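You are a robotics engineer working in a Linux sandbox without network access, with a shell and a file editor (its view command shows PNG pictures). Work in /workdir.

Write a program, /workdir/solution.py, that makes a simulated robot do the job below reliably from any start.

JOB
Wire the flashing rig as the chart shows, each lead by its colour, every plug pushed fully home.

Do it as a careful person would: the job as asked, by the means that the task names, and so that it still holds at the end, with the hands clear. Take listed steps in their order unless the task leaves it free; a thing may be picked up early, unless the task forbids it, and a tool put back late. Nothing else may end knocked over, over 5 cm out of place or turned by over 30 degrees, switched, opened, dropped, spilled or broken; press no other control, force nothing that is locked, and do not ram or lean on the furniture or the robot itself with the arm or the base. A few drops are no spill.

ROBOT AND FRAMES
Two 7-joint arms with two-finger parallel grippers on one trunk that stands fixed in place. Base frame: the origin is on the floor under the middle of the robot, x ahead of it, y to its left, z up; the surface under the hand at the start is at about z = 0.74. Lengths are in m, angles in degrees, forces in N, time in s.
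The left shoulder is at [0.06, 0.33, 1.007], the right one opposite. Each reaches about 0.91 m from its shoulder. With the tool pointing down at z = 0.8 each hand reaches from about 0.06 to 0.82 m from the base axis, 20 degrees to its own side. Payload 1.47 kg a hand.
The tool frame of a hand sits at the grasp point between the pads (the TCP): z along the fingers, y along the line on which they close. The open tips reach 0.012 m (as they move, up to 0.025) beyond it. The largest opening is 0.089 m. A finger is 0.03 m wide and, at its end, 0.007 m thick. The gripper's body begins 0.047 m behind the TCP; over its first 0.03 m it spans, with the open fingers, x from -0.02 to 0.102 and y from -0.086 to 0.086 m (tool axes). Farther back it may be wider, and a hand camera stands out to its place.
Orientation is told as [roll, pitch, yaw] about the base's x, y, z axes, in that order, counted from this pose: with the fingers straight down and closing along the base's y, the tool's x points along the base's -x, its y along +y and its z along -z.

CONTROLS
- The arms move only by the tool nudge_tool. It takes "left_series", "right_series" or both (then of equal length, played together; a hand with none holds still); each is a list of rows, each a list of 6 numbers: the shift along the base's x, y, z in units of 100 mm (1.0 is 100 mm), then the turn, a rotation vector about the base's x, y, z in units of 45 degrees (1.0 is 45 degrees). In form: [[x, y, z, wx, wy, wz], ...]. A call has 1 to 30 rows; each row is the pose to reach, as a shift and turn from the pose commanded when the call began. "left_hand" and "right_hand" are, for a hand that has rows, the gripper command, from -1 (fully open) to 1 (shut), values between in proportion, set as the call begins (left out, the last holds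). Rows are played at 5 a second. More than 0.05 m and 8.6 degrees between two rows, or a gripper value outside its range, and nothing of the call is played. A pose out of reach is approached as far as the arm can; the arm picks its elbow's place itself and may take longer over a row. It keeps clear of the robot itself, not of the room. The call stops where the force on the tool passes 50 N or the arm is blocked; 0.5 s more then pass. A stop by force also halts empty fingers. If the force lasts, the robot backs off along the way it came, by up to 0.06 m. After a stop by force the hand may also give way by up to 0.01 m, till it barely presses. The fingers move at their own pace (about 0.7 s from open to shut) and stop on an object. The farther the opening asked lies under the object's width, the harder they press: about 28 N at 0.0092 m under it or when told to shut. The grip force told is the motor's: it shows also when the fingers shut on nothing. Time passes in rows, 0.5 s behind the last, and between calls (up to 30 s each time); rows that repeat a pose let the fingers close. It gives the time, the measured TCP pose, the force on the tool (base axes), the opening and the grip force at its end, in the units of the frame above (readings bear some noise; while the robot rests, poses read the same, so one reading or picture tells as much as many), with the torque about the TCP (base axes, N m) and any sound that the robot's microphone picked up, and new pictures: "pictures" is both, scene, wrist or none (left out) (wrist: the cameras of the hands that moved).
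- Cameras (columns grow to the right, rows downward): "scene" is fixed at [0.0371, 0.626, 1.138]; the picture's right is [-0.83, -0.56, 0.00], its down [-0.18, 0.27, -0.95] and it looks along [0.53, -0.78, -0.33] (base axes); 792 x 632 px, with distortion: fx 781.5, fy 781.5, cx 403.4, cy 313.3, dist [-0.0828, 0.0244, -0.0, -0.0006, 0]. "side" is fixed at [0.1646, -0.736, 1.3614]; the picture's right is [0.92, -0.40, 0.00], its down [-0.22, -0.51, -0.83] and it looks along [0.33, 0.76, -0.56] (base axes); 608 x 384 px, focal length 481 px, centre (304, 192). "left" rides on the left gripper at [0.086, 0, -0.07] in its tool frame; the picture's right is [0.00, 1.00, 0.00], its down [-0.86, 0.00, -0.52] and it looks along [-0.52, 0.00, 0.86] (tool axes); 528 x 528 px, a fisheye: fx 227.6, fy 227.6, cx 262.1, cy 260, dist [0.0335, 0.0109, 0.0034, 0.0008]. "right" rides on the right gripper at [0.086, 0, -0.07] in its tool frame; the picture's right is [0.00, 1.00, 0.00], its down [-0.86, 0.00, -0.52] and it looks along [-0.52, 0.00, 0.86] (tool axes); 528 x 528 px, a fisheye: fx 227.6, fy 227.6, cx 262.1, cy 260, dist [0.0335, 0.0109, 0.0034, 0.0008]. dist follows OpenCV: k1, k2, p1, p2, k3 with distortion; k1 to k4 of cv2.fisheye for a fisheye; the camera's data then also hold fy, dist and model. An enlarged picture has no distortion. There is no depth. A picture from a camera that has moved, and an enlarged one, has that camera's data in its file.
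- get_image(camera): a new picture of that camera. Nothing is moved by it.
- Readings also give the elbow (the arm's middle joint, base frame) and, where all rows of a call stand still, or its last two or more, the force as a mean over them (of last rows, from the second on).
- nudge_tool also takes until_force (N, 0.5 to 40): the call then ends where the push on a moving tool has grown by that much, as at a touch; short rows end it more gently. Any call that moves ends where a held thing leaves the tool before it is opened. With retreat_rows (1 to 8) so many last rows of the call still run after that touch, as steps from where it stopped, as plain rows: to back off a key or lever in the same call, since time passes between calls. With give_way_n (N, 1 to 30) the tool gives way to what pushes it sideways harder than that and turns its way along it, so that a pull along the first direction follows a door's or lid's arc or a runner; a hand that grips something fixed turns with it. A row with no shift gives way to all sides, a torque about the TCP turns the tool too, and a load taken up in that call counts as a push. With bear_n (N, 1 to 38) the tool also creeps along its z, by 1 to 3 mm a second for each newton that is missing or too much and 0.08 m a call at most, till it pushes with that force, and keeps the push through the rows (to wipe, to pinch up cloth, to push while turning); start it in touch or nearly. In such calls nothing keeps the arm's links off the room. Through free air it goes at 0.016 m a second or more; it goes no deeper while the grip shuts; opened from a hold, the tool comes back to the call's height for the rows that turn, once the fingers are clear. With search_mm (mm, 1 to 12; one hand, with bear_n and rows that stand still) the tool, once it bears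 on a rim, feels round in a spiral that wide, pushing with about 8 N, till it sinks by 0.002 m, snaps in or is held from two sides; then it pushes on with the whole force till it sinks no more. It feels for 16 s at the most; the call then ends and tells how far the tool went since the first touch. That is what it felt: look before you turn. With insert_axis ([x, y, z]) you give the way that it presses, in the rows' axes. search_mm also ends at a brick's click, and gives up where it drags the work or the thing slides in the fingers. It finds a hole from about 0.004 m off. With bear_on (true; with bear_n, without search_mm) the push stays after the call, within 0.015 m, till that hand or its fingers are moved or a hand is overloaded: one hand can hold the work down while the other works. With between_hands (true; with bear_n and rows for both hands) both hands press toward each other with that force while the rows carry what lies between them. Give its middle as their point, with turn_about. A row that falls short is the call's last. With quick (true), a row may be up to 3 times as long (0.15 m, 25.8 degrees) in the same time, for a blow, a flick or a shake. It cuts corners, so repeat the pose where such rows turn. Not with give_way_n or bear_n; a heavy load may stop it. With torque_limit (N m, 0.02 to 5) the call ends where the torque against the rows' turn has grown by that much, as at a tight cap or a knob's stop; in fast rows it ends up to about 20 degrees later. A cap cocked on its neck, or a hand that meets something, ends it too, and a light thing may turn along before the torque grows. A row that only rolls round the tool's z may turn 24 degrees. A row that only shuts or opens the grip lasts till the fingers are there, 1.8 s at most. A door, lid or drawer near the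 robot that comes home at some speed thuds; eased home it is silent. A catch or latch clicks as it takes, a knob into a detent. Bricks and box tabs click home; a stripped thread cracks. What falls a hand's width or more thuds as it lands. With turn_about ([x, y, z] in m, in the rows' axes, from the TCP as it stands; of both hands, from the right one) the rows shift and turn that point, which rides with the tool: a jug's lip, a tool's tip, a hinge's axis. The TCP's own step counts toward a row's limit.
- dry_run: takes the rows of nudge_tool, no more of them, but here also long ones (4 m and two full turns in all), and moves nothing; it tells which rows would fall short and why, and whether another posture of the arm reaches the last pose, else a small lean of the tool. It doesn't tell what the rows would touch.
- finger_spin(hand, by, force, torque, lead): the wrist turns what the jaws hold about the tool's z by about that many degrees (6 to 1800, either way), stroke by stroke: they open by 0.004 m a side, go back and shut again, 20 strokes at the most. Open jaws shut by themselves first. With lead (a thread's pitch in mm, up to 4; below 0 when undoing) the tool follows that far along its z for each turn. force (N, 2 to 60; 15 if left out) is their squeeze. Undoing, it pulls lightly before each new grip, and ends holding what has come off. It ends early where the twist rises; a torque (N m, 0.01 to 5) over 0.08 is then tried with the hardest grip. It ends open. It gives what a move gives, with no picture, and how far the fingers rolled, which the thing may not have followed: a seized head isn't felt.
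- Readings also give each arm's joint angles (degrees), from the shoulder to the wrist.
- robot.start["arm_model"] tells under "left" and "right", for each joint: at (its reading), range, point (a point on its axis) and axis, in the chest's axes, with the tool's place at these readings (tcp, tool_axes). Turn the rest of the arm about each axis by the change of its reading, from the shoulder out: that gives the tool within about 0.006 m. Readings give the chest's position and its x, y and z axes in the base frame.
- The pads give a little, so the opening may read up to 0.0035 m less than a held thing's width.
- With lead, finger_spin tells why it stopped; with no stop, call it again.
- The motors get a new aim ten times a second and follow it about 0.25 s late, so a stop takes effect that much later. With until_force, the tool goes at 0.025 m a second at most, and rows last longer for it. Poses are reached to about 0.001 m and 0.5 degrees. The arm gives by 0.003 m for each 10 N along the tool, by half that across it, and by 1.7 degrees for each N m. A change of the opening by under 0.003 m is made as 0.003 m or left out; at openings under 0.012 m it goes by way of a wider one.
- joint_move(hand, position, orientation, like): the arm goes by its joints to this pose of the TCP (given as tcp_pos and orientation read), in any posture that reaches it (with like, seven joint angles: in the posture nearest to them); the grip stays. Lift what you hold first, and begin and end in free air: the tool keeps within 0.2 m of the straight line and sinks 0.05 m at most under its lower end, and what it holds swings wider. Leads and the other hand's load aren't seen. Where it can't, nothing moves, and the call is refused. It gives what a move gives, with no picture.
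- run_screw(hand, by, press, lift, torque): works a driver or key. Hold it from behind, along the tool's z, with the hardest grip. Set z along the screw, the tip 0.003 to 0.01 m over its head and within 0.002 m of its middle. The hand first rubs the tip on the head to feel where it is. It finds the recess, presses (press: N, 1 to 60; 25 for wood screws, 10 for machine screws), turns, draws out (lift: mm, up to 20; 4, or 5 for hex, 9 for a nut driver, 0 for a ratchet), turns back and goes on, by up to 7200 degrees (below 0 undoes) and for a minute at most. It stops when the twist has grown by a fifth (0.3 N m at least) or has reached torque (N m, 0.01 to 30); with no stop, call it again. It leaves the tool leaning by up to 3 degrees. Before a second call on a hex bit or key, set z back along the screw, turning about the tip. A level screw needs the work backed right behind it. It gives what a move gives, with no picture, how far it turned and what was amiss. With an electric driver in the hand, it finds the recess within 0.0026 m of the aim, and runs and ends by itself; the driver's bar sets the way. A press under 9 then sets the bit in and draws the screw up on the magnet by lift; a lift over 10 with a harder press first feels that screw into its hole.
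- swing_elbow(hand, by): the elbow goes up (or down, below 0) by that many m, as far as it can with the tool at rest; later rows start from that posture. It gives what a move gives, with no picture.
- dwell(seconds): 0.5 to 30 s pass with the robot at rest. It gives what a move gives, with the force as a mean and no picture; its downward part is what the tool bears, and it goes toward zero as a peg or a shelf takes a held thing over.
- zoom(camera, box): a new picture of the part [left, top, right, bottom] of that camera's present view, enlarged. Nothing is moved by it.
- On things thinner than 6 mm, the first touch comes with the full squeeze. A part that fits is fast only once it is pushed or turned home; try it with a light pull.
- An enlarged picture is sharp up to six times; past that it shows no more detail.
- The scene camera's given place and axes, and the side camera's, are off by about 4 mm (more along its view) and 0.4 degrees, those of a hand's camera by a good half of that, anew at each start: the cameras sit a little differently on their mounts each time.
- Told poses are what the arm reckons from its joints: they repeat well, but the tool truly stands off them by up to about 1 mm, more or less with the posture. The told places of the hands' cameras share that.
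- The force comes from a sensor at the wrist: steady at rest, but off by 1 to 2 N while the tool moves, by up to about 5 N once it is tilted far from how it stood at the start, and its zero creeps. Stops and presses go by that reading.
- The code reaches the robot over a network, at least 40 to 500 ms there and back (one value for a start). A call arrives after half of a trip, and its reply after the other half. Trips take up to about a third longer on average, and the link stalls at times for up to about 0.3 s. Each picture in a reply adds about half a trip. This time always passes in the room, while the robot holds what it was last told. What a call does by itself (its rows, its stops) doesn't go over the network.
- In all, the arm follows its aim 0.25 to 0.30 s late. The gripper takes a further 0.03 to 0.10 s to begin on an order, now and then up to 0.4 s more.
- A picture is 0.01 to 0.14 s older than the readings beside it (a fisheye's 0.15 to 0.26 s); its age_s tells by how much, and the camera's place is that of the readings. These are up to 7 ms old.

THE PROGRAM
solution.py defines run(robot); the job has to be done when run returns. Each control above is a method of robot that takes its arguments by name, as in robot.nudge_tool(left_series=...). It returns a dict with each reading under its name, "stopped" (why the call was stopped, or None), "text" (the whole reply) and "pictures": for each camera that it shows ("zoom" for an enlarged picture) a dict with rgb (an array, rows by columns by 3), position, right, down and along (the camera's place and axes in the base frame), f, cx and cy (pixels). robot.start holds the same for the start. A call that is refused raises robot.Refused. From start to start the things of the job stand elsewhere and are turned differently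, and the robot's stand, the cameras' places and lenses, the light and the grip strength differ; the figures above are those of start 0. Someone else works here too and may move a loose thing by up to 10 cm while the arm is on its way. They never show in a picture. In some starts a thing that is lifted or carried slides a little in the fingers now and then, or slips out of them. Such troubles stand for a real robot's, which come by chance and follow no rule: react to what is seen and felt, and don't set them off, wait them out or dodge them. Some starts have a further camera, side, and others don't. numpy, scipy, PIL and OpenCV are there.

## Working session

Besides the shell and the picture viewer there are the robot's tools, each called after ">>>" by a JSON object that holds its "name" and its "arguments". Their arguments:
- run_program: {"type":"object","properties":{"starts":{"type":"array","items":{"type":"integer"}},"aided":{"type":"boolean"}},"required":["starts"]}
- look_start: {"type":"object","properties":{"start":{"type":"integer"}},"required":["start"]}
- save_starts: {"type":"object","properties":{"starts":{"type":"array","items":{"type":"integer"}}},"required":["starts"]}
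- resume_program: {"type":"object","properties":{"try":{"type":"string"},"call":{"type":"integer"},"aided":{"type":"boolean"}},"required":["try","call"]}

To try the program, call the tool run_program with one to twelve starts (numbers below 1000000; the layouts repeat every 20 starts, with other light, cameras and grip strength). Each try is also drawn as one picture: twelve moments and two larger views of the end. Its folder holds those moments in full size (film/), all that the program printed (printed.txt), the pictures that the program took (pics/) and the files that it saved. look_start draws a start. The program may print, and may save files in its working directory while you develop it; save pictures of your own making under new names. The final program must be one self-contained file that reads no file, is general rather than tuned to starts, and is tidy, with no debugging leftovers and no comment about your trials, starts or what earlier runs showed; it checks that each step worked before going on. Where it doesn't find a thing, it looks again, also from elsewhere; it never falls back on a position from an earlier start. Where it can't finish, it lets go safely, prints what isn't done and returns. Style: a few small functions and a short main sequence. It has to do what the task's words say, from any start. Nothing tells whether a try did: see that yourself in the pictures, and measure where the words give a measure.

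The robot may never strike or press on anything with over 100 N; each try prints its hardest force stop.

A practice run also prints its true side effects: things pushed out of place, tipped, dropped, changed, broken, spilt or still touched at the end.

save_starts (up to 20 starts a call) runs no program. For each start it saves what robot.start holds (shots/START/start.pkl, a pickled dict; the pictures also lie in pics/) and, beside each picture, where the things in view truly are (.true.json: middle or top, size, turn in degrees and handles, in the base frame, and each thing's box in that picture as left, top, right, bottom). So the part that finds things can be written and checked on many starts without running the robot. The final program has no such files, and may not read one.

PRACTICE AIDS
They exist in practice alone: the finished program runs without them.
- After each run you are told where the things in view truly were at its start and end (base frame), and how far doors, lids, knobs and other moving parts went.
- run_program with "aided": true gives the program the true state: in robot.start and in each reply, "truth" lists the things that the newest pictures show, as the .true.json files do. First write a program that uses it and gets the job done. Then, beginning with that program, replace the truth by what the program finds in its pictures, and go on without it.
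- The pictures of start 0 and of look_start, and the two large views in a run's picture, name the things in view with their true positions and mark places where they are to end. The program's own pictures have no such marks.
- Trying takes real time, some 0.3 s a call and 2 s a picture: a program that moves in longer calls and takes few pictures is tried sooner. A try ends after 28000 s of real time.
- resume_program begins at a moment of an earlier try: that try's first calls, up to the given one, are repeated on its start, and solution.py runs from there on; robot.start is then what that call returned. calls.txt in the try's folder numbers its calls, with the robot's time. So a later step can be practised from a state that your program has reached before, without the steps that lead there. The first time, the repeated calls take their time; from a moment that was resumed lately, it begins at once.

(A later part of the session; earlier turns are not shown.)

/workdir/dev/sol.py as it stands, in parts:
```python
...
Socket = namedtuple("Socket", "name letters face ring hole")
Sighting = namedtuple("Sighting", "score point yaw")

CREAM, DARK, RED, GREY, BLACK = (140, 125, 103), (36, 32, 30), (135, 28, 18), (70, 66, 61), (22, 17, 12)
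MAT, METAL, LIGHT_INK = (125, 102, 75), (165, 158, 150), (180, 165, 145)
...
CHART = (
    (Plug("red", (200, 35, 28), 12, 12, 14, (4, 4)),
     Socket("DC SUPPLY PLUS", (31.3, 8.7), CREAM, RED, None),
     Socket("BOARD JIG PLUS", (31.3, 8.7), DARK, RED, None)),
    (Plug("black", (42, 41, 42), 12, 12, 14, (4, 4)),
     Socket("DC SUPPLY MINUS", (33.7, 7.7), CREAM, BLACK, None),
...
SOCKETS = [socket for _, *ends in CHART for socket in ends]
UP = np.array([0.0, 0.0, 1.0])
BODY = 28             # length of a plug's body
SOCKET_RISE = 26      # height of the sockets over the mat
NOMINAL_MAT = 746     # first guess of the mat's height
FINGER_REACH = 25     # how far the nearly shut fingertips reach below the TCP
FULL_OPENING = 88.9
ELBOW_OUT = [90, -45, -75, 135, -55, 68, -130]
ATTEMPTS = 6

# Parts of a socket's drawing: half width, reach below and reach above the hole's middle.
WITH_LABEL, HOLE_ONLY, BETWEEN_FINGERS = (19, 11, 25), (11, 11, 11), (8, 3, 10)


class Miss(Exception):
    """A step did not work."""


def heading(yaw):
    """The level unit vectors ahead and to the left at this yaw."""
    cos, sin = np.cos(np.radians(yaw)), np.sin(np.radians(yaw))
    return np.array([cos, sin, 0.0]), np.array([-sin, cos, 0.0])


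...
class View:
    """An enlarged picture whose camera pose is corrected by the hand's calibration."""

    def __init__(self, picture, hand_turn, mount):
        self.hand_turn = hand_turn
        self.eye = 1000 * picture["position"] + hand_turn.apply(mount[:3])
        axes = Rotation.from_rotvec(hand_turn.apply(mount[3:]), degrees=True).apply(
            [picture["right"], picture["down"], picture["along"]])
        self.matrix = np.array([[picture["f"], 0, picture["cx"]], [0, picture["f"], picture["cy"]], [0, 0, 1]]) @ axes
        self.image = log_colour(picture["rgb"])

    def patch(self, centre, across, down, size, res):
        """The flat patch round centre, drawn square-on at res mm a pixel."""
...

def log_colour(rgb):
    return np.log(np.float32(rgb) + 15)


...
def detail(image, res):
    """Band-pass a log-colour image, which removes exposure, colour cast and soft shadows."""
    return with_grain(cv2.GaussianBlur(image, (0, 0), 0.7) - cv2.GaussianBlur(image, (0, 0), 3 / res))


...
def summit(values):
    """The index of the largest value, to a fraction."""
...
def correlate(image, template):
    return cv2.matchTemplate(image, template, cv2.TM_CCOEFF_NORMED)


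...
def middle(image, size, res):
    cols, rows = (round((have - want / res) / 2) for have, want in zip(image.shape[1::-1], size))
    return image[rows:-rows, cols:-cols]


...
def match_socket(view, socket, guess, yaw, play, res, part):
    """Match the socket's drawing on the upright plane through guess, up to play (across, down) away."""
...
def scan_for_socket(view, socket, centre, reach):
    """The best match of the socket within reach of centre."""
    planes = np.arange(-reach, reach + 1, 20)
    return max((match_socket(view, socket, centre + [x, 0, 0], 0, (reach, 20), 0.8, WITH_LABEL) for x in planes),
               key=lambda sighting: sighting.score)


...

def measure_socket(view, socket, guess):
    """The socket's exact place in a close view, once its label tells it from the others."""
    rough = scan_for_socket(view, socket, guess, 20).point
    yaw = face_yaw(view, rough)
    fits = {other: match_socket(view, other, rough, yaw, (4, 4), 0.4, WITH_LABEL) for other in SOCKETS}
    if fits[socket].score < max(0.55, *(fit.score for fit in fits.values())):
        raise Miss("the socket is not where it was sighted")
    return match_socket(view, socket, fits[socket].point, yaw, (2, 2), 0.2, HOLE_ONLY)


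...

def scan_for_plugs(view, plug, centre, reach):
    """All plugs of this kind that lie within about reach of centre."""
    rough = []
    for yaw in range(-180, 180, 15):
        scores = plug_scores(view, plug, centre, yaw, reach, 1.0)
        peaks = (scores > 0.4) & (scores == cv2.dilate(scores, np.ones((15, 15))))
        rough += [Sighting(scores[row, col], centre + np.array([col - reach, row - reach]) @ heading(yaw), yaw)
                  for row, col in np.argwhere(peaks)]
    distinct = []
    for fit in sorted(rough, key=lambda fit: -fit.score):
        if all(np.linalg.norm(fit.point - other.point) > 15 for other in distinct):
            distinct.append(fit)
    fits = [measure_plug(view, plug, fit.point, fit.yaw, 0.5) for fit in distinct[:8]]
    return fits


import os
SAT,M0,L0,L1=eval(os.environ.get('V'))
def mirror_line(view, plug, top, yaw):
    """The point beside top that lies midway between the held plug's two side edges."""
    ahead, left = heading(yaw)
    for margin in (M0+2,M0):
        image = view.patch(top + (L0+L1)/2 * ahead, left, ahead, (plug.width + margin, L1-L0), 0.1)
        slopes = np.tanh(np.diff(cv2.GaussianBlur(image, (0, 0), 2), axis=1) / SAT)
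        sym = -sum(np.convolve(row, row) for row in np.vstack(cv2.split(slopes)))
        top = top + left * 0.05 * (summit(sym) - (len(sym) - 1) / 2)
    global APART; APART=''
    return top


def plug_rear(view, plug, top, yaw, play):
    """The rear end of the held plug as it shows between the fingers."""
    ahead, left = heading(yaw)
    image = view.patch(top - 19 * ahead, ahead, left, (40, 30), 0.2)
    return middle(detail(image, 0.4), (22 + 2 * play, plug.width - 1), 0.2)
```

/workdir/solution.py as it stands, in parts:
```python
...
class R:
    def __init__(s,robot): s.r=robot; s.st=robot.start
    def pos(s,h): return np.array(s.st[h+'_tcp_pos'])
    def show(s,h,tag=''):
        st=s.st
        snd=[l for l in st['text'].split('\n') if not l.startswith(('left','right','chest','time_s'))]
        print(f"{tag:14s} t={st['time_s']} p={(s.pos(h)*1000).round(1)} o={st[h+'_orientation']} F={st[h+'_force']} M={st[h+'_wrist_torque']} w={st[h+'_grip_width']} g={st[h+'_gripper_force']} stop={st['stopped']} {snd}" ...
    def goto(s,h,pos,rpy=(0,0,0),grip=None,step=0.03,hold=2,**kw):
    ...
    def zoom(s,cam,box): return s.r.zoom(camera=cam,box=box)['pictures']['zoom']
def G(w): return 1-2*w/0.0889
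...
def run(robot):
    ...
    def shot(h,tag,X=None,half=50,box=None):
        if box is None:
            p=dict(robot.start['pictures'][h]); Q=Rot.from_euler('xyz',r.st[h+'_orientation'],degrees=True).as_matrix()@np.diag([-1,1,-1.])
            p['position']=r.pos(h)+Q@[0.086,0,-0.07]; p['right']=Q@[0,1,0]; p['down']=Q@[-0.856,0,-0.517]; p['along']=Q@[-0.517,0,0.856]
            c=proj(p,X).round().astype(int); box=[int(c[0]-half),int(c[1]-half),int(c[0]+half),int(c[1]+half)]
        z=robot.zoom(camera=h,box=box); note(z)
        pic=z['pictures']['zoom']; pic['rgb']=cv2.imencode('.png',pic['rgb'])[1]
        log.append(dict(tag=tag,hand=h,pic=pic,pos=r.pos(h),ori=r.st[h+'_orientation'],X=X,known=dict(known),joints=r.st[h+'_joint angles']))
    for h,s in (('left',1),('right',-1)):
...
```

```bash
cd /workdir; python3 - <<'E'
s=open('dev/sol.py').read()
a=s.index("import os\nSAT"); 
s=s[:a]+'''def mirror_line(view, plug, top, yaw):
    """The point beside top that lies on the held plug's line of symmetry."""
    ahead, left = heading(yaw)
    for margin in (4, 2):
        image = view.patch(top - 8 * ahead, left, ahead, (plug.width + margin, 52), 0.1)
        slopes = np.tanh(np.diff(cv2.GaussianBlur(image, (0, 0), 2), axis=1) / 0.15)
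        symmetry = -sum(np.convolve(row, row) for row in np.vstack(cv2.split(slopes)))
        top = top + left * 0.05 * (summit(symmetry) - (len(symmetry) - 1) / 2)
    return top


def plug_rear(view, plug, top, yaw, play):
    """The rear end of the held plug as it shows between the fingers."""
    ahead, left = heading(yaw)
    image = view.patch(top - 19 * ahead, ahead, left, (44, 30), 0.2)
    return middle(detail(image, 0.4), (22 + 2 * play, plug.width - 1), 0.2)


# ---------------------------------------------------------------- the arms

class Arm:
    """One arm with its gripper and its camera."""

    def __init__(self, robot, side):
        self.robot, self.side, self.reply = robot, side, robot.start
        self.outward = 1 if side == "left" else -1
        self.lens = robot.start["pictures"][side]
        self.lens_turn = self.turn.inv() * camera_turn(self.lens)
        self.lens_place = self.turn.inv().apply(1000 * self.lens["position"] - self.place)
        self.mount = np.zeros(6)
        self.socket_height = None
        self.snapped = False

    def read(self, name):
        return np.array(self.reply[f"{self.side}_{name}"])

    @property
    def place(self):
        return 1000 * self.read("tcp_pos")

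    @property
    def turn(self):
        return Rotation.from_euler("xyz", self.read("orientation"), degrees=True)

    @property
    def yaw(self):
        return self.read("orientation")[2]

    @property
    def mat(self):
        return self.socket_height - SOCKET_RISE

    def shift(self, step, twist=(0, 0, 0), pace=30, **options):
        """Move by step and twist at pace mm a row; tell whether nothing stopped the hand."""
        count = int(np.clip(np.ceil(max(np.linalg.norm(step) / pace, np.linalg.norm(twist) / 6)), 1, 28))
        last = np.r_[np.divide(step, 100), np.divide(twist, 45)]
        rows = [(last * min(1, k / count)).tolist() for k in range(1, count + 3)]
        self.reply = self.robot.nudge_tool(**{f"{self.side}_series": rows}, **options)
        self.snapped |= "snap" in (self.reply.get("heard") or "")
        return not self.reply["stopped"]

    def move(self, target, yaw=0, pitch=0, within=2.0):
        """Bring the TCP to target; down among the things, stop at any touch."""
        turn = Rotation.from_euler("xyz", [0, pitch, yaw], degrees=True)
        guard = {"until_force": 8} if target[2] < TRAVEL_HEIGHT else {}
        for _ in range(4):
            if not self.shift(target - self.place, (turn * self.turn.inv()).as_rotvec(degrees=True), **guard):
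                raise Miss("the hand was stopped on its way")
            off, tilt = np.abs(target - self.place).max(), np.degrees((turn * self.turn.inv()).magnitude())
            if off < within and tilt < 1:
                return
        if off > max(within, 3) or tilt > 3:
            raise Miss("the hand can't reach its place")

    def rise(self):
        if self.place[2] < TRAVEL_HEIGHT - 5:
            self.shift(UP * (TRAVEL_HEIGHT - self.place[2]), pace=15)

    def travel(self, target, yaw=0, pitch=0):
        """Go to target by a way over the tops of the boxes."""
        self.rise()
        self.move(at_level(target, max(target[2], TRAVEL_HEIGHT)), yaw, pitch, within=5)
        if target[2] < TRAVEL_HEIGHT:
            self.move(target, yaw, pitch)

    def stand_by(self, y):
        """Wait high over the near edge of the mat, in a posture that leaves the wrist free to turn."""
        place = np.array([370, y, 1000.0])
        self.rise()
        self.shift(place - self.place, self.turn.inv().as_rotvec(degrees=True))
        self.reply = self.robot.joint_move(hand=self.side, position=(place / 1000).tolist(), orientation=[0, 0, 0],
                                           like=ELBOW_OUT)

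    def park(self):
        if self.outward * self.place[1] < PARKING - 10 or self.place[2] < 990:
            self.stand_by(self.outward * PARKING)

    def grip(self, opening):
        self.shift((0, 0, 0), **{f"{self.side}_hand": 1 - 2 * opening / FULL_OPENING})

    def holds(self, plug):
        return self.read("gripper_force") > 5 and -1.6 < 1000 * self.read("grip_width") - plug.width < 1.5

    def look(self, point, radius):
        """An enlarged view of what lies within radius of point."""
        x, y, z = sight = self.lens_turn.inv().apply(self.turn.inv().apply(point - self.place) - self.lens_place)
        off_axis = np.hypot(x, y) + 1e-9
        centre = [self.lens["cx"], self.lens["cy"]] + sight[:2] / off_axis * self.lens["f"] * np.arctan2(off_axis, z)
        half = self.lens["f"] * np.arctan2(radius, np.linalg.norm(sight))
        box = np.clip(np.r_[centre - half, centre + half], 0, len(self.lens["rgb"]))
        self.reply = self.robot.zoom(camera=self.side, box=[round(edge) for edge in box])
        return View(self.reply["pictures"]["zoom"], self.mount)


def at_level(point, height):
    return np.array([point[0], point[1], height], float)


def calibrate(arm, socket, guess):
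    """Find how the camera sits on the hand, and the sockets' height, from several views of one socket."""
    views, rays = [], []
    for offset, yaw, pitch in CALIBRATION_POSES:
        (arm.move if views else arm.travel)(guess + offset, yaw, pitch)
        views.append(arm.look(guess, 35))
        guess = measure_socket(views[-1], socket, guess).point
        rays.append(views[-1].to_camera(guess) / np.linalg.norm(guess - views[-1].eye))

    def misfits(unknown):
        shift, twist, point = np.split(unknown, 3)
        turn = Rotation.from_rotvec(twist, degrees=True)
        gaps = [np.cross(turn.apply(ray), view.to_camera(point) - shift) for view, ray in zip(views, rays)]
        return np.r_[np.ravel(gaps) / 0.2, shift / 2.5, twist / 0.25]

    fit = least_squares(misfits, np.r_[np.zeros(6), guess])
    if np.abs(fit.fun).max() > 5:
        raise Miss("the views of the socket disagree")
    arm.mount, arm.socket_height = fit.x[:6], fit.x[8]
    return fit.x[6:]


# ---------------------------------------------------------------- looking round

def survey(arms, attempt):
    """Sight the sockets roughly from above; each attempt looks from other places."""
    found = {}
    ahead, aside = SURVEY_SHIFTS[attempt % len(SURVEY_SHIFTS)]
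    for arm in arms:
        arm.park()
    for arm in arms:
        for y in (255, 85):
            centre = np.array([520 + ahead, arm.outward * (y + aside), NOMINAL_MAT + SOCKET_RISE], float)
            arm.travel(centre + [-100, 0, 185], pitch=-20)
            view = arm.look(centre, 145)
            for socket in SOCKETS:
                fit = scan_for_socket(view, socket, centre, 160)
                if fit.score > (found[socket].score if socket in found else 0.5):
                    found[socket] = fit
        arm.park()
    return found


def inspect_socket(arm, socket, guess):
    """Measure the socket from close by."""
    if arm.socket_height is None:
        guess = calibrate(arm, socket, guess)
    guess = at_level(guess, arm.socket_height)
    (arm.move if np.linalg.norm(guess - arm.place) < 100 else arm.travel)(guess + [-45, 0, 45])
    return measure_socket(arm.look(guess, 35), socket, guess)


def loose_plugs(arm, plug, seen, side, taken):
    """Yield the plugs of this lead that lie near the socket, the one on the socket's side of the lead first."""
    for offset in PLUG_SEARCH:
        centre = at_level(seen.point + [-75, 0, 0] + offset, arm.mat + plug.height / 2)
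        try:
            arm.travel(centre + [20, 0, 150])
        except Miss:
            continue
        fits = scan_for_plugs(arm.look(centre, 140), plug, centre, 125)
        free = [fit for fit in fits if all(np.linalg.norm((fit.point - other)[:2]) > 25 for other in taken)]
        yield from sorted(free[:2 - len(taken)], key=lambda fit: -side * fit.point[1])


def find_plug(arm, plug, seen, side, taken):
    """Measure a loose plug of this lead from close by."""
    for rough in loose_plugs(arm, plug, seen, side, taken):
        arm.travel(at_level(rough.point, arm.mat + 90), rough.yaw)
        lying = measure_plug(arm.look(rough.point, 45), plug, rough.point, rough.yaw, 0.25)
        if lying.score > PLUG_SCORE:
            return lying
    raise Miss("no loose plug is in sight")


# ---------------------------------------------------------------- handling a plug

def pick_up(arm, plug, lying):
    """Take the plug by its sides with the fingertips just over the mat, and note how it sits in the hand."""
    spot = lying.point - (GRIP_BACK - BODY / 2) * heading(lying.yaw)[0]
    arm.grip(plug.width + FINGER_PLAY)
    arm.move(at_level(spot, arm.place[2]), lying.yaw, within=1)
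    arm.move(at_level(spot, arm.mat + FINGER_REACH + 5), lying.yaw, within=1)
    if arm.shift(-11 * UP, pace=1, until_force=3):
        raise Miss("the fingers did not feel the mat")
    arm.shift(2 * UP)
    arm.move(at_level(spot, arm.place[2] + 0.5), lying.yaw, within=1)
    arm.grip(0)
    if not arm.holds(plug):
        raise Miss("the fingers missed the plug")
    view = arm.look(lying.point, 36)
    top = mirror_line(view, plug, lying.point + UP * plug.height / 2, arm.yaw)
    tip = top + (BODY / 2 + plug.nose) * heading(arm.yaw)[0] - UP * plug.height / 2
    return Grasp(view.to_camera(top), view.to_camera(tip), plug_rear(view, plug, top, arm.yaw, 0),
                 arm.turn.inv().apply(tip - arm.place))


def hand_place(grasp, seen, gap):
    """Where the TCP stands when the plug's tip is gap before the socket."""
    return seen.point - gap * heading(seen.yaw)[0] - Rotation.from_euler("z", seen.yaw, degrees=True).apply(grasp.reach)


def carry(arm, grasp, seen):
    """Lift the plug over the other leads and bring it before the socket."""
    ahead = heading(seen.yaw)[0]
    goal = hand_place(grasp, seen, STAND_OFF)
    back = max(0, (arm.place - goal) @ ahead)
    arm.move(at_level(arm.place - back * ahead, arm.mat + CARRY_RISE), arm.yaw)
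    arm.move(at_level(goal, arm.mat + CARRY_RISE), seen.yaw)


def line_up(arm, plug, grasp, socket, seen):
    """See the held plug and its socket in one picture; give both anew."""
    arm.move(hand_place(grasp, seen, STAND_OFF), seen.yaw, within=1)
    if not arm.holds(plug):
        raise Miss("the plug slipped out")
    view = arm.look(seen.point - 28 * heading(seen.yaw)[0], 38)
    likeness, slide = best_fit(correlate(plug_rear(view, plug, view.from_camera(grasp.top), arm.yaw, 8), grasp.rear), 0.2)
    if likeness < 0.3 or abs(slide[0]) > 0.9:
        raise Miss("the plug slid in the fingers")
    seen = match_socket(view, socket, seen.point, seen.yaw, (3, 4), 0.2, BETWEEN_FINGERS)
    if seen.score < 0.45:
        raise Miss("the socket is not before the plug")
    return grasp._replace(reach=arm.turn.inv().apply(view.from_camera(grasp.tip) - arm.place)), seen


def push(arm, plug, grasp, seen):
    """Push straight in till the plug snaps home or goes no further, ease off, and give the depth reached."""
    ahead = heading(seen.yaw)[0]
    rest, depth, step = arm.read("force"), 0, 6 * ahead
    for _ in range(25):
        was_home = arm.snapped
        moving = arm.shift(step, pace=2)
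        depth = (arm.place - hand_place(grasp, seen, 0)) @ ahead
        force = arm.read("force") - rest
        thrust = -force @ ahead
        limit = np.interp(depth, (1, 3), (RIM_FORCE, PUSH_FORCE))
        if was_home or not moving or thrust > limit or depth > plug.nose + 3:
            break
        step = ahead * np.clip((limit - thrust) * GIVE, 1, 3) + np.clip(0.2 * (force + thrust * ahead), -0.7, 0.7)
    for _ in range(4):
        force = arm.read("force") - rest
        if -force @ ahead < 3:
            break
        arm.shift(0.8 * GIVE * (force @ ahead) * ahead, pace=4)
    return depth


def insert(arm, plug, grasp, socket, seen):
    """Get the plug into its socket, and tell whether it snapped home."""
    arm.snapped = False
    for lift in (0, 1, -1):
        grasp, seen = line_up(arm, plug, grasp, socket, seen)
        arm.move(hand_place(grasp, seen, 2.5) + lift * UP, seen.yaw, within=0.35)
        if push(arm, plug, grasp, seen) > 3 or arm.snapped:
            break
    else:
        raise Miss("the plug did not enter")
    if not arm.snapped:
        arm.grip(plug.width + FINGER_PLAY)
        arm.shift(-4 * heading(seen.yaw)[0])
        arm.grip(0)
        push(arm, plug, grasp._replace(reach=grasp.reach + [3, 0, 0]), seen)
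    arm.grip(plug.width + FINGER_PLAY)
    arm.rise()
    return arm.snapped


def let_go(arm, plug):
    """Lay down whatever the hand holds, and lift the open hand clear."""
    if arm.read("gripper_force") > 5:
        if arm.read("grip_width") > 0.005:
            arm.shift(-15 * heading(arm.yaw)[0], until_force=15)
            arm.shift(UP * (arm.mat + FINGER_REACH - 5 - arm.place[2]), pace=2, until_force=4)
        arm.grip(plug.width + FINGER_PLAY)
    arm.rise()
    arm.grip(FULL_OPENING)


def stays_in(arm, plug, seen):
    """Whether the plug is seen standing in the socket."""
    body = at_level(seen.point - BODY / 2 * heading(seen.yaw)[0], arm.socket_height)
    arm.travel(at_level(body + [25, 0, 0], TRAVEL_HEIGHT + 10))
    fit = measure_plug(arm.look(body, 45), plug, body, seen.yaw, 0.25)
    return fit.score > 0.4 and np.linalg.norm(fit.point - body) < 8


# ---------------------------------------------------------------- the job

def connect(arms, sighted, plug, socket, side, taken):
    """Put one end of a lead into its socket; tell whether it is home."""
    arm = arms[0]
    for attempt in range(ATTEMPTS):
        try:
            if socket not in sighted:
                sighted.update(survey(arms, attempt))
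            if socket not in sighted:
                raise Miss("the socket is not in sight")
            guess = sighted.pop(socket).point
            arm, idle = arms if guess[1] > 0 else arms[::-1]
            idle.park()
            arm.stand_by(guess[1])
            arm.grip(FULL_OPENING)
            seen = sighted[socket] = inspect_socket(arm, socket, guess)
            grasp = pick_up(arm, plug, find_plug(arm, plug, seen, side, taken))
            carry(arm, grasp, seen)
            snapped = insert(arm, plug, grasp, socket, seen)
            taken.append(seen.point - BODY / 2 * heading(seen.yaw)[0])
            return stays_in(arm, plug, seen) and snapped
        except (Miss, arm.robot.Refused) as trouble:
            print(f"{plug.name} lead to {socket.name}: {trouble}")
            let_go(arm, plug)
    return False


def run(robot):
    arms = [Arm(robot, "left"), Arm(robot, "right")]
    sighted, undone = {}, []
    for plug, *ends in CHART:
        taken = []
        for socket, side in zip(ends, (1, -1)):
            if not connect(arms, sighted, plug, socket, side, taken):
                undone.append(f"{plug.name} lead to {socket.name}")
    for arm in arms:
        arm.park()
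    print("Not done: " + ", ".join(undone) if undone else "All eight plugs are home.")
'''
s=s.replace('''    def __init__(self, picture, hand_turn, mount):
        self.hand_turn = hand_turn
        self.eye = 1000 * picture["position"] + hand_turn.apply(mount[:3])
        axes = Rotation.from_rotvec(hand_turn.apply(mount[3:]), degrees=True).apply(
            [picture["right"], picture["down"], picture["along"]])
        self.matrix = np.array([[picture["f"], 0, picture["cx"]], [0, picture["f"], picture["cy"]], [0, 0, 1]]) @ axes
        self.image = log_colour(picture["rgb"])
''','''    def __init__(self, picture, mount):
        self.eye = 1000 * picture["position"] + camera_turn(picture).apply(mount[:3])
        self.turn = camera_turn(picture) * Rotation.from_rotvec(mount[3:], degrees=True)
        lens = np.array([[picture["f"], 0, picture["cx"]], [0, picture["f"], picture["cy"]], [0, 0, 1]])
        self.matrix = lens @ self.turn.inv().as_matrix()
        self.image = log_colour(picture["rgb"])

    def to_camera(self, point):
        return self.turn.inv().apply(point - self.eye)

    def from_camera(self, point):
        return self.eye + self.turn.apply(point)
''')
s=s.replace('''def log_colour(rgb):''','''def camera_turn(picture):
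    return Rotation.from_matrix(np.column_stack([picture["right"], picture["down"], picture["along"]]))


def log_colour(rgb):''')
s=s.replace('''    return fits
''','''    return sorted((fit for fit in fits if fit.score > PLUG_SCORE), key=lambda fit: -fit.score)
''')
s=s.replace('''Sighting = namedtuple("Sighting", "score point yaw")
''','''Sighting = namedtuple("Sighting", "score point yaw")
Grasp = namedtuple("Grasp", "top tip rear reach")
''')
s=s.replace('''FULL_OPENING = 88.9
''','''FULL_OPENING = 88.9
FINGER_PLAY = 9       # how much wider than a plug the fingers open
GRIP_BACK = 18        # the TCP grips this far behind the front of a plug's body
STAND_OFF = 10        # gap between tip and socket while they are lined up
CARRY_RISE = 66       # height of the TCP over the mat while carrying
TRAVEL_HEIGHT = 865   # height of the TCP at which the fingers clear the boxes
PARKING = 450         # how far to its side an idle hand waits
RIM_FORCE, PUSH_FORCE = 12, 42
GIVE = 0.5            # mm that the arm gives for each N of push
PLUG_SCORE = 0.56
CALIBRATION_POSES = (((-40, 0, 100), 0, 0), ((-110, 0, 55), 0, 0), ((-50, 0, 70), 0, 12), ((-50, 0, 70), 0, -12),
                     ((-50, 0, 60), 25, 0), ((-50, 0, 60), -25, 0), ((-45, 0, 45), 0, 0))
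SURVEY_SHIFTS = ((0, 0), (-70, 70), (50, -50))
PLUG_SEARCH = ((0, 0, 0), (0, 130, 0), (0, -130, 0), (-110, 0, 0), (-110, 130, 0), (-110, -130, 0))
''')
open('dev/sol.py','w').write(s)
E
cat > dev/harness.py <<'E'


# ======== development harness (not part of the final program) ========
import time as _time, traceback as _tb, builtins as _b
_log = None
def _say(*a):
    _log.write(' '.join(str(x) for x in a) + '\n'); _log.flush()
def _fmt(x):
    if isinstance(x, Sighting): return f"S({x.score:.2f},{np.round(x.point,1)},{x.yaw:.1f})"
    if isinstance(x, Grasp): return f"G(reach={np.round(x.reach,2)},top={np.round(x.top,2)})"
    if isinstance(x, (Socket, Plug)): return x.name
    if isinstance(x, dict): return '{' + ', '.join(f'{_fmt(k)}:{_fmt(v)}' for k, v in x.items()) + '}'
    if isinstance(x, (list, tuple)): return '[' + ', '.join(_fmt(v) for v in x) + ']'
    if isinstance(x, (np.ndarray, float, np.floating)): return str(np.round(np.float64(x), 2))
    return str(x)
def _wrap(name):
    f = globals()[name]
    def g(*a, **k):
        tag = ' '.join(x.name for x in a if isinstance(x, (Socket, Plug)))
        if name in ('connect', 'push', 'let_go'): _say('>>', name, tag)
        try: r = f(*a, **k)
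        except Exception as e:
            _say('!!', name, tag, repr(e)); raise
        _say('==', name, tag, _fmt(r))
        if name == 'calibrate': _say('== mount', a[0].side, _fmt(a[0].mount))
        return r
    globals()[name] = g
for _n in ('survey', 'calibrate', 'measure_socket', 'scan_for_plugs', 'find_plug', 'pick_up', 'line_up', 'push', 'insert', 'stays_in', 'connect', 'let_go'):
    if _n in globals(): _wrap(_n)
_bf = best_fit
def best_fit(scores, res):
    r = _bf(scores, res)
    if scores.shape[0] == 1: _say('== slide', round(float(r[0]), 2), round(float(r[1][0]), 2))
    return r
_mp = measure_plug
def measure_plug(view, plug, guess, yaw, res):
    r = _mp(view, plug, guess, yaw, res)
    if res < 0.4: _say('== close', plug.name, _fmt(r), 'off', _fmt(r.point - guess))
    return r
class _Spy:
    def __init__(s, robot): s._r = robot; s.start = robot.start; s.Refused = robot.Refused; s.n = 0
    def __getattr__(s, name):
        f = getattr(s._r, name)
        def g(**k):
            s.n += 1
            try: r = f(**k)
            except Exception as e:
                _say('   REFUSED', s.n, name, repr(e)[:300]); raise
            h = k.get('hand') or k.get('camera') or ('left' if 'left_series' in k else 'right')
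            rows = k.get(h + '_series'); extra = {a: (round(b, 2) if isinstance(b, float) else b) for a, b in k.items() if a not in ('hand', 'camera', 'like', 'orientation', h + '_series')}
            odd = [l[:150] for l in r['text'].split('\n') if 'reach' in l or 'heard' in l]
            _say(f"   {s.n} {name[:5]} {h[0]} t={r['time_s']}", np.round(np.array(rows[-1]) * [100, 100, 100, 45, 45, 45], 1).tolist() if rows else '', extra or '',
                 'p', np.round(np.array(r[h + '_tcp_pos']) * 1000, 1).tolist(), 'o', r[h + '_orientation'], 'F', r[h + '_force'], 'w', r[h + '_grip_width'], 'q7', r[h + '_joint angles'][6], (r['stopped'] or '')[:110], odd or '')
            return r
        return g
_run = run
def run(robot):
    global _log
    _log = open('log.txt', 'w')
    try: _run(_Spy(robot))
    except Exception:
        _say(_tb.format_exc()); raise
E
cat > dev/build.sh <<'E'
#!/bin/sh
cd /workdir; cat dev/sol.py dev/harness.py > solution.py; python3 -c "import solution"
E
chmod +x dev/build.sh; dev/build.sh
```

```text
(no output)
```

>>> {"name": "run_program", "arguments": {"starts": [0]}}

```text
start 0: the program crashed; ended at 11 s after 6 calls; force stops 0; side effects: none; picture: runs/014_start0/film.png
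truly, at the start (base frame, m): red lead middle [0.383, 0.135, 0.749]; red plug middle [0.48, 0.181, 0.752], turned -90.0 degrees; red plug middle [0.48, 0.089, 0.752], turned -90.0 degrees; black lead middle [0.384, -0.005, 0.749]; black plug middle [0.48, 0.041, 0.752], turned -90.0 degrees; black plug middle [0.48, -0.051, 0.752], turned -90.0 degrees; yellow lead middle [0.384, -0.145, 0.749]; yellow plug middle [0.48, -0.099, 0.752], turned -90.0 degrees; yellow plug middle [0.48, -0.191, 0.752], turned -90.0 degrees; white lead middle [0.384, -0.285, 0.749]; white plug middle [0.478, -0.239, 0.751], turned -90.0 degrees; white plug middle [0.478, -0.331, 0.751], turned -90.0 degrees; bench supply middle [0.592, 0.13, 0.785], turned -90.0 degrees; board jig middle [0.592, -0.038, 0.778], turned -90.0 degrees; brown work mat middle [0.48, -0.075, 0.747], turned -90.0 degrees; service box middle [0.592, -0.19, 0.774], turned -90.0 degrees
truly, at the end (base frame, m): red lead middle [0.383, 0.135, 0.749]; red plug middle [0.48, 0.181, 0.752], turned -90.0 degrees; red plug middle [0.48, 0.089, 0.752], turned -90.0 degrees; black lead middle [0.384, -0.005, 0.749]; black plug middle [0.48, 0.041, 0.752], turned -90.0 degrees; black plug middle [0.48, -0.051, 0.752], turned -90.0 degrees; yellow lead middle [0.384, -0.145, 0.749]; yellow plug middle [0.48, -0.099, 0.752], turned -90.0 degrees; yellow plug middle [0.48, -0.191, 0.752], turned -90.0 degrees; white lead middle [0.384, -0.285, 0.749]; white plug middle [0.478, -0.239, 0.751], turned -90.0 degrees; white plug middle [0.478, -0.331, 0.751], turned -90.0 degrees; bench supply middle [0.592, 0.13, 0.785], turned -90.0 degrees; mini computer middle [0.592, -0.303, 0.774], turned -90.0 degrees; board jig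 middle [0.592, -0.038, 0.778], turned -90.0 degrees; brown work mat middle [0.48, -0.075, 0.747], turned -90.0 degrees
Traceback (most recent call last):
  File "solution.py", line 677, in run
    try: _run(_Spy(robot))
         ~~~~^^^^^^^^^^^^^
  File "solution.py", line 613, in run
    if not connect(arms, sighted, plug, socket, side, taken):
           ~~~~~~~^^^^^^^^^^^^^^^^^^^^^^^^^^^^^^^^^^^^^^^^^^
  File "solution.py", line 638, in g
    try: r = f(*a, **k)
             ~^^^^^^^^^
  File "solution.py", line 587, in connect
    sighted.update(survey(arms, attempt))
                   ~~~~~~^^^^^^^^^^^^^^^
  File "solution.py", line 638, in g
    try: r = f(*a, **k)
             ~^^^^^^^^^
  File "solution.py", line 426, in survey
    view = arm.look(centre, 145)
  File "solution.py", line 384, in look
    self.reply = self.robot.zoom(camera=self.side, box=[round(edge) for edge in box])
                 ~~~~~~~~~~~~~~~^^^^^^^^^^^^^^^^^^^^^^^^^^^^^^^^^^^^^^^^^^^^^^^^^^^^^
  File "solution.py", line 669, in g
    _say(f"   {s.n} {name[:5]} {h[0]} t={r['time_s']}", np.round(np.array(rows[-1]) * [100, 100, 100, 45, 45, 45], 1).tolist() if rows else '', extra or '',
                                         ~^^^^^^^^^^
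KeyError: 'time_s'
```

```bash
cd /workdir; python3 - <<'E'
s=open('dev/sol.py').read()
s=s.replace('''        self.reply = self.robot.zoom(camera=self.side, box=[round(edge) for edge in box])
        return View(self.reply["pictures"]["zoom"], self.mount)
''','''        reply = self.robot.zoom(camera=self.side, box=[round(edge) for edge in box])
        return View(reply["pictures"]["zoom"], self.mount)
''')
open('dev/sol.py','w').write(s)
s=open('dev/harness.py').read()
s=s.replace('''            rows = k.get(h''','''            if name == 'zoom':
                p = r['pictures']['zoom']; T = Rotation.from_euler('xyz', s.last[h + '_orientation'], degrees=True)
                _say(f'   {s.n} zoom', k['box'], 'cam in hand', np.round(T.inv().apply(1000 * (p['position'] - s.last[h + '_tcp_pos'])), 2), np.round((T.inv() * camera_turn(p)).as_euler('xyz', degrees=True), 2), list(r) if s.n < 8 else ''); return r
            s.last = r
            rows = k.get(h''')
open('dev/harness.py','w').write(s)
E
dev/build.sh
```

```text
(no output)
```

>>> {"name": "run_program", "arguments": {"starts": [0]}}

```text
start 0: the program ran to its end; ended at 586 s after 373 calls; force stops 0; side effects: none; picture: runs/015_start0/film.png
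truly, at the start (base frame, m): red lead middle [0.383, 0.135, 0.749]; red plug middle [0.48, 0.181, 0.752], turned -90.0 degrees; red plug middle [0.48, 0.089, 0.752], turned -90.0 degrees; black lead middle [0.384, -0.005, 0.749]; black plug middle [0.48, 0.041, 0.752], turned -90.0 degrees; black plug middle [0.48, -0.051, 0.752], turned -90.0 degrees; yellow lead middle [0.384, -0.145, 0.749]; yellow plug middle [0.48, -0.099, 0.752], turned -90.0 degrees; yellow plug middle [0.48, -0.191, 0.752], turned -90.0 degrees; white lead middle [0.384, -0.285, 0.749]; white plug middle [0.478, -0.239, 0.751], turned -90.0 degrees; white plug middle [0.478, -0.331, 0.751], turned -90.0 degrees; bench supply middle [0.592, 0.13, 0.785], turned -90.0 degrees; board jig middle [0.592, -0.038, 0.778], turned -90.0 degrees; brown work mat middle [0.48, -0.075, 0.747], turned -90.0 degrees; service box middle [0.592, -0.19, 0.774], turned -90.0 degrees
truly, at the end (base frame, m): red lead middle [0.441, 0.053, 0.76]; red plug middle [0.532, 0.13, 0.772], turned -90.0 degrees; red plug middle [0.532, -0.024, 0.772], turned -91.0 degrees; black lead middle [0.436, 0.056, 0.759]; black plug middle [0.532, 0.09, 0.772], turned -90.0 degrees; black plug middle [0.532, 0.017, 0.772], turned -90.0 degrees; yellow lead middle [0.436, -0.126, 0.76]; yellow plug middle [0.531, -0.087, 0.772], turned -90.0 degrees; yellow plug middle [0.531, -0.167, 0.772], turned -89.0 degrees; white lead middle [0.437, -0.259, 0.76]; white plug middle [0.53, -0.215, 0.772], turned -90.0 degrees; white plug middle [0.53, -0.303, 0.772], turned -90.0 degrees; mini computer middle [0.594, -0.303, 0.774], turned -90.0 degrees; service box middle [0.594, -0.19, 0.774], turned -90.0 degrees; bench supply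 middle [0.594, 0.13, 0.785], turned -90.0 degrees
All eight plugs are home.
```

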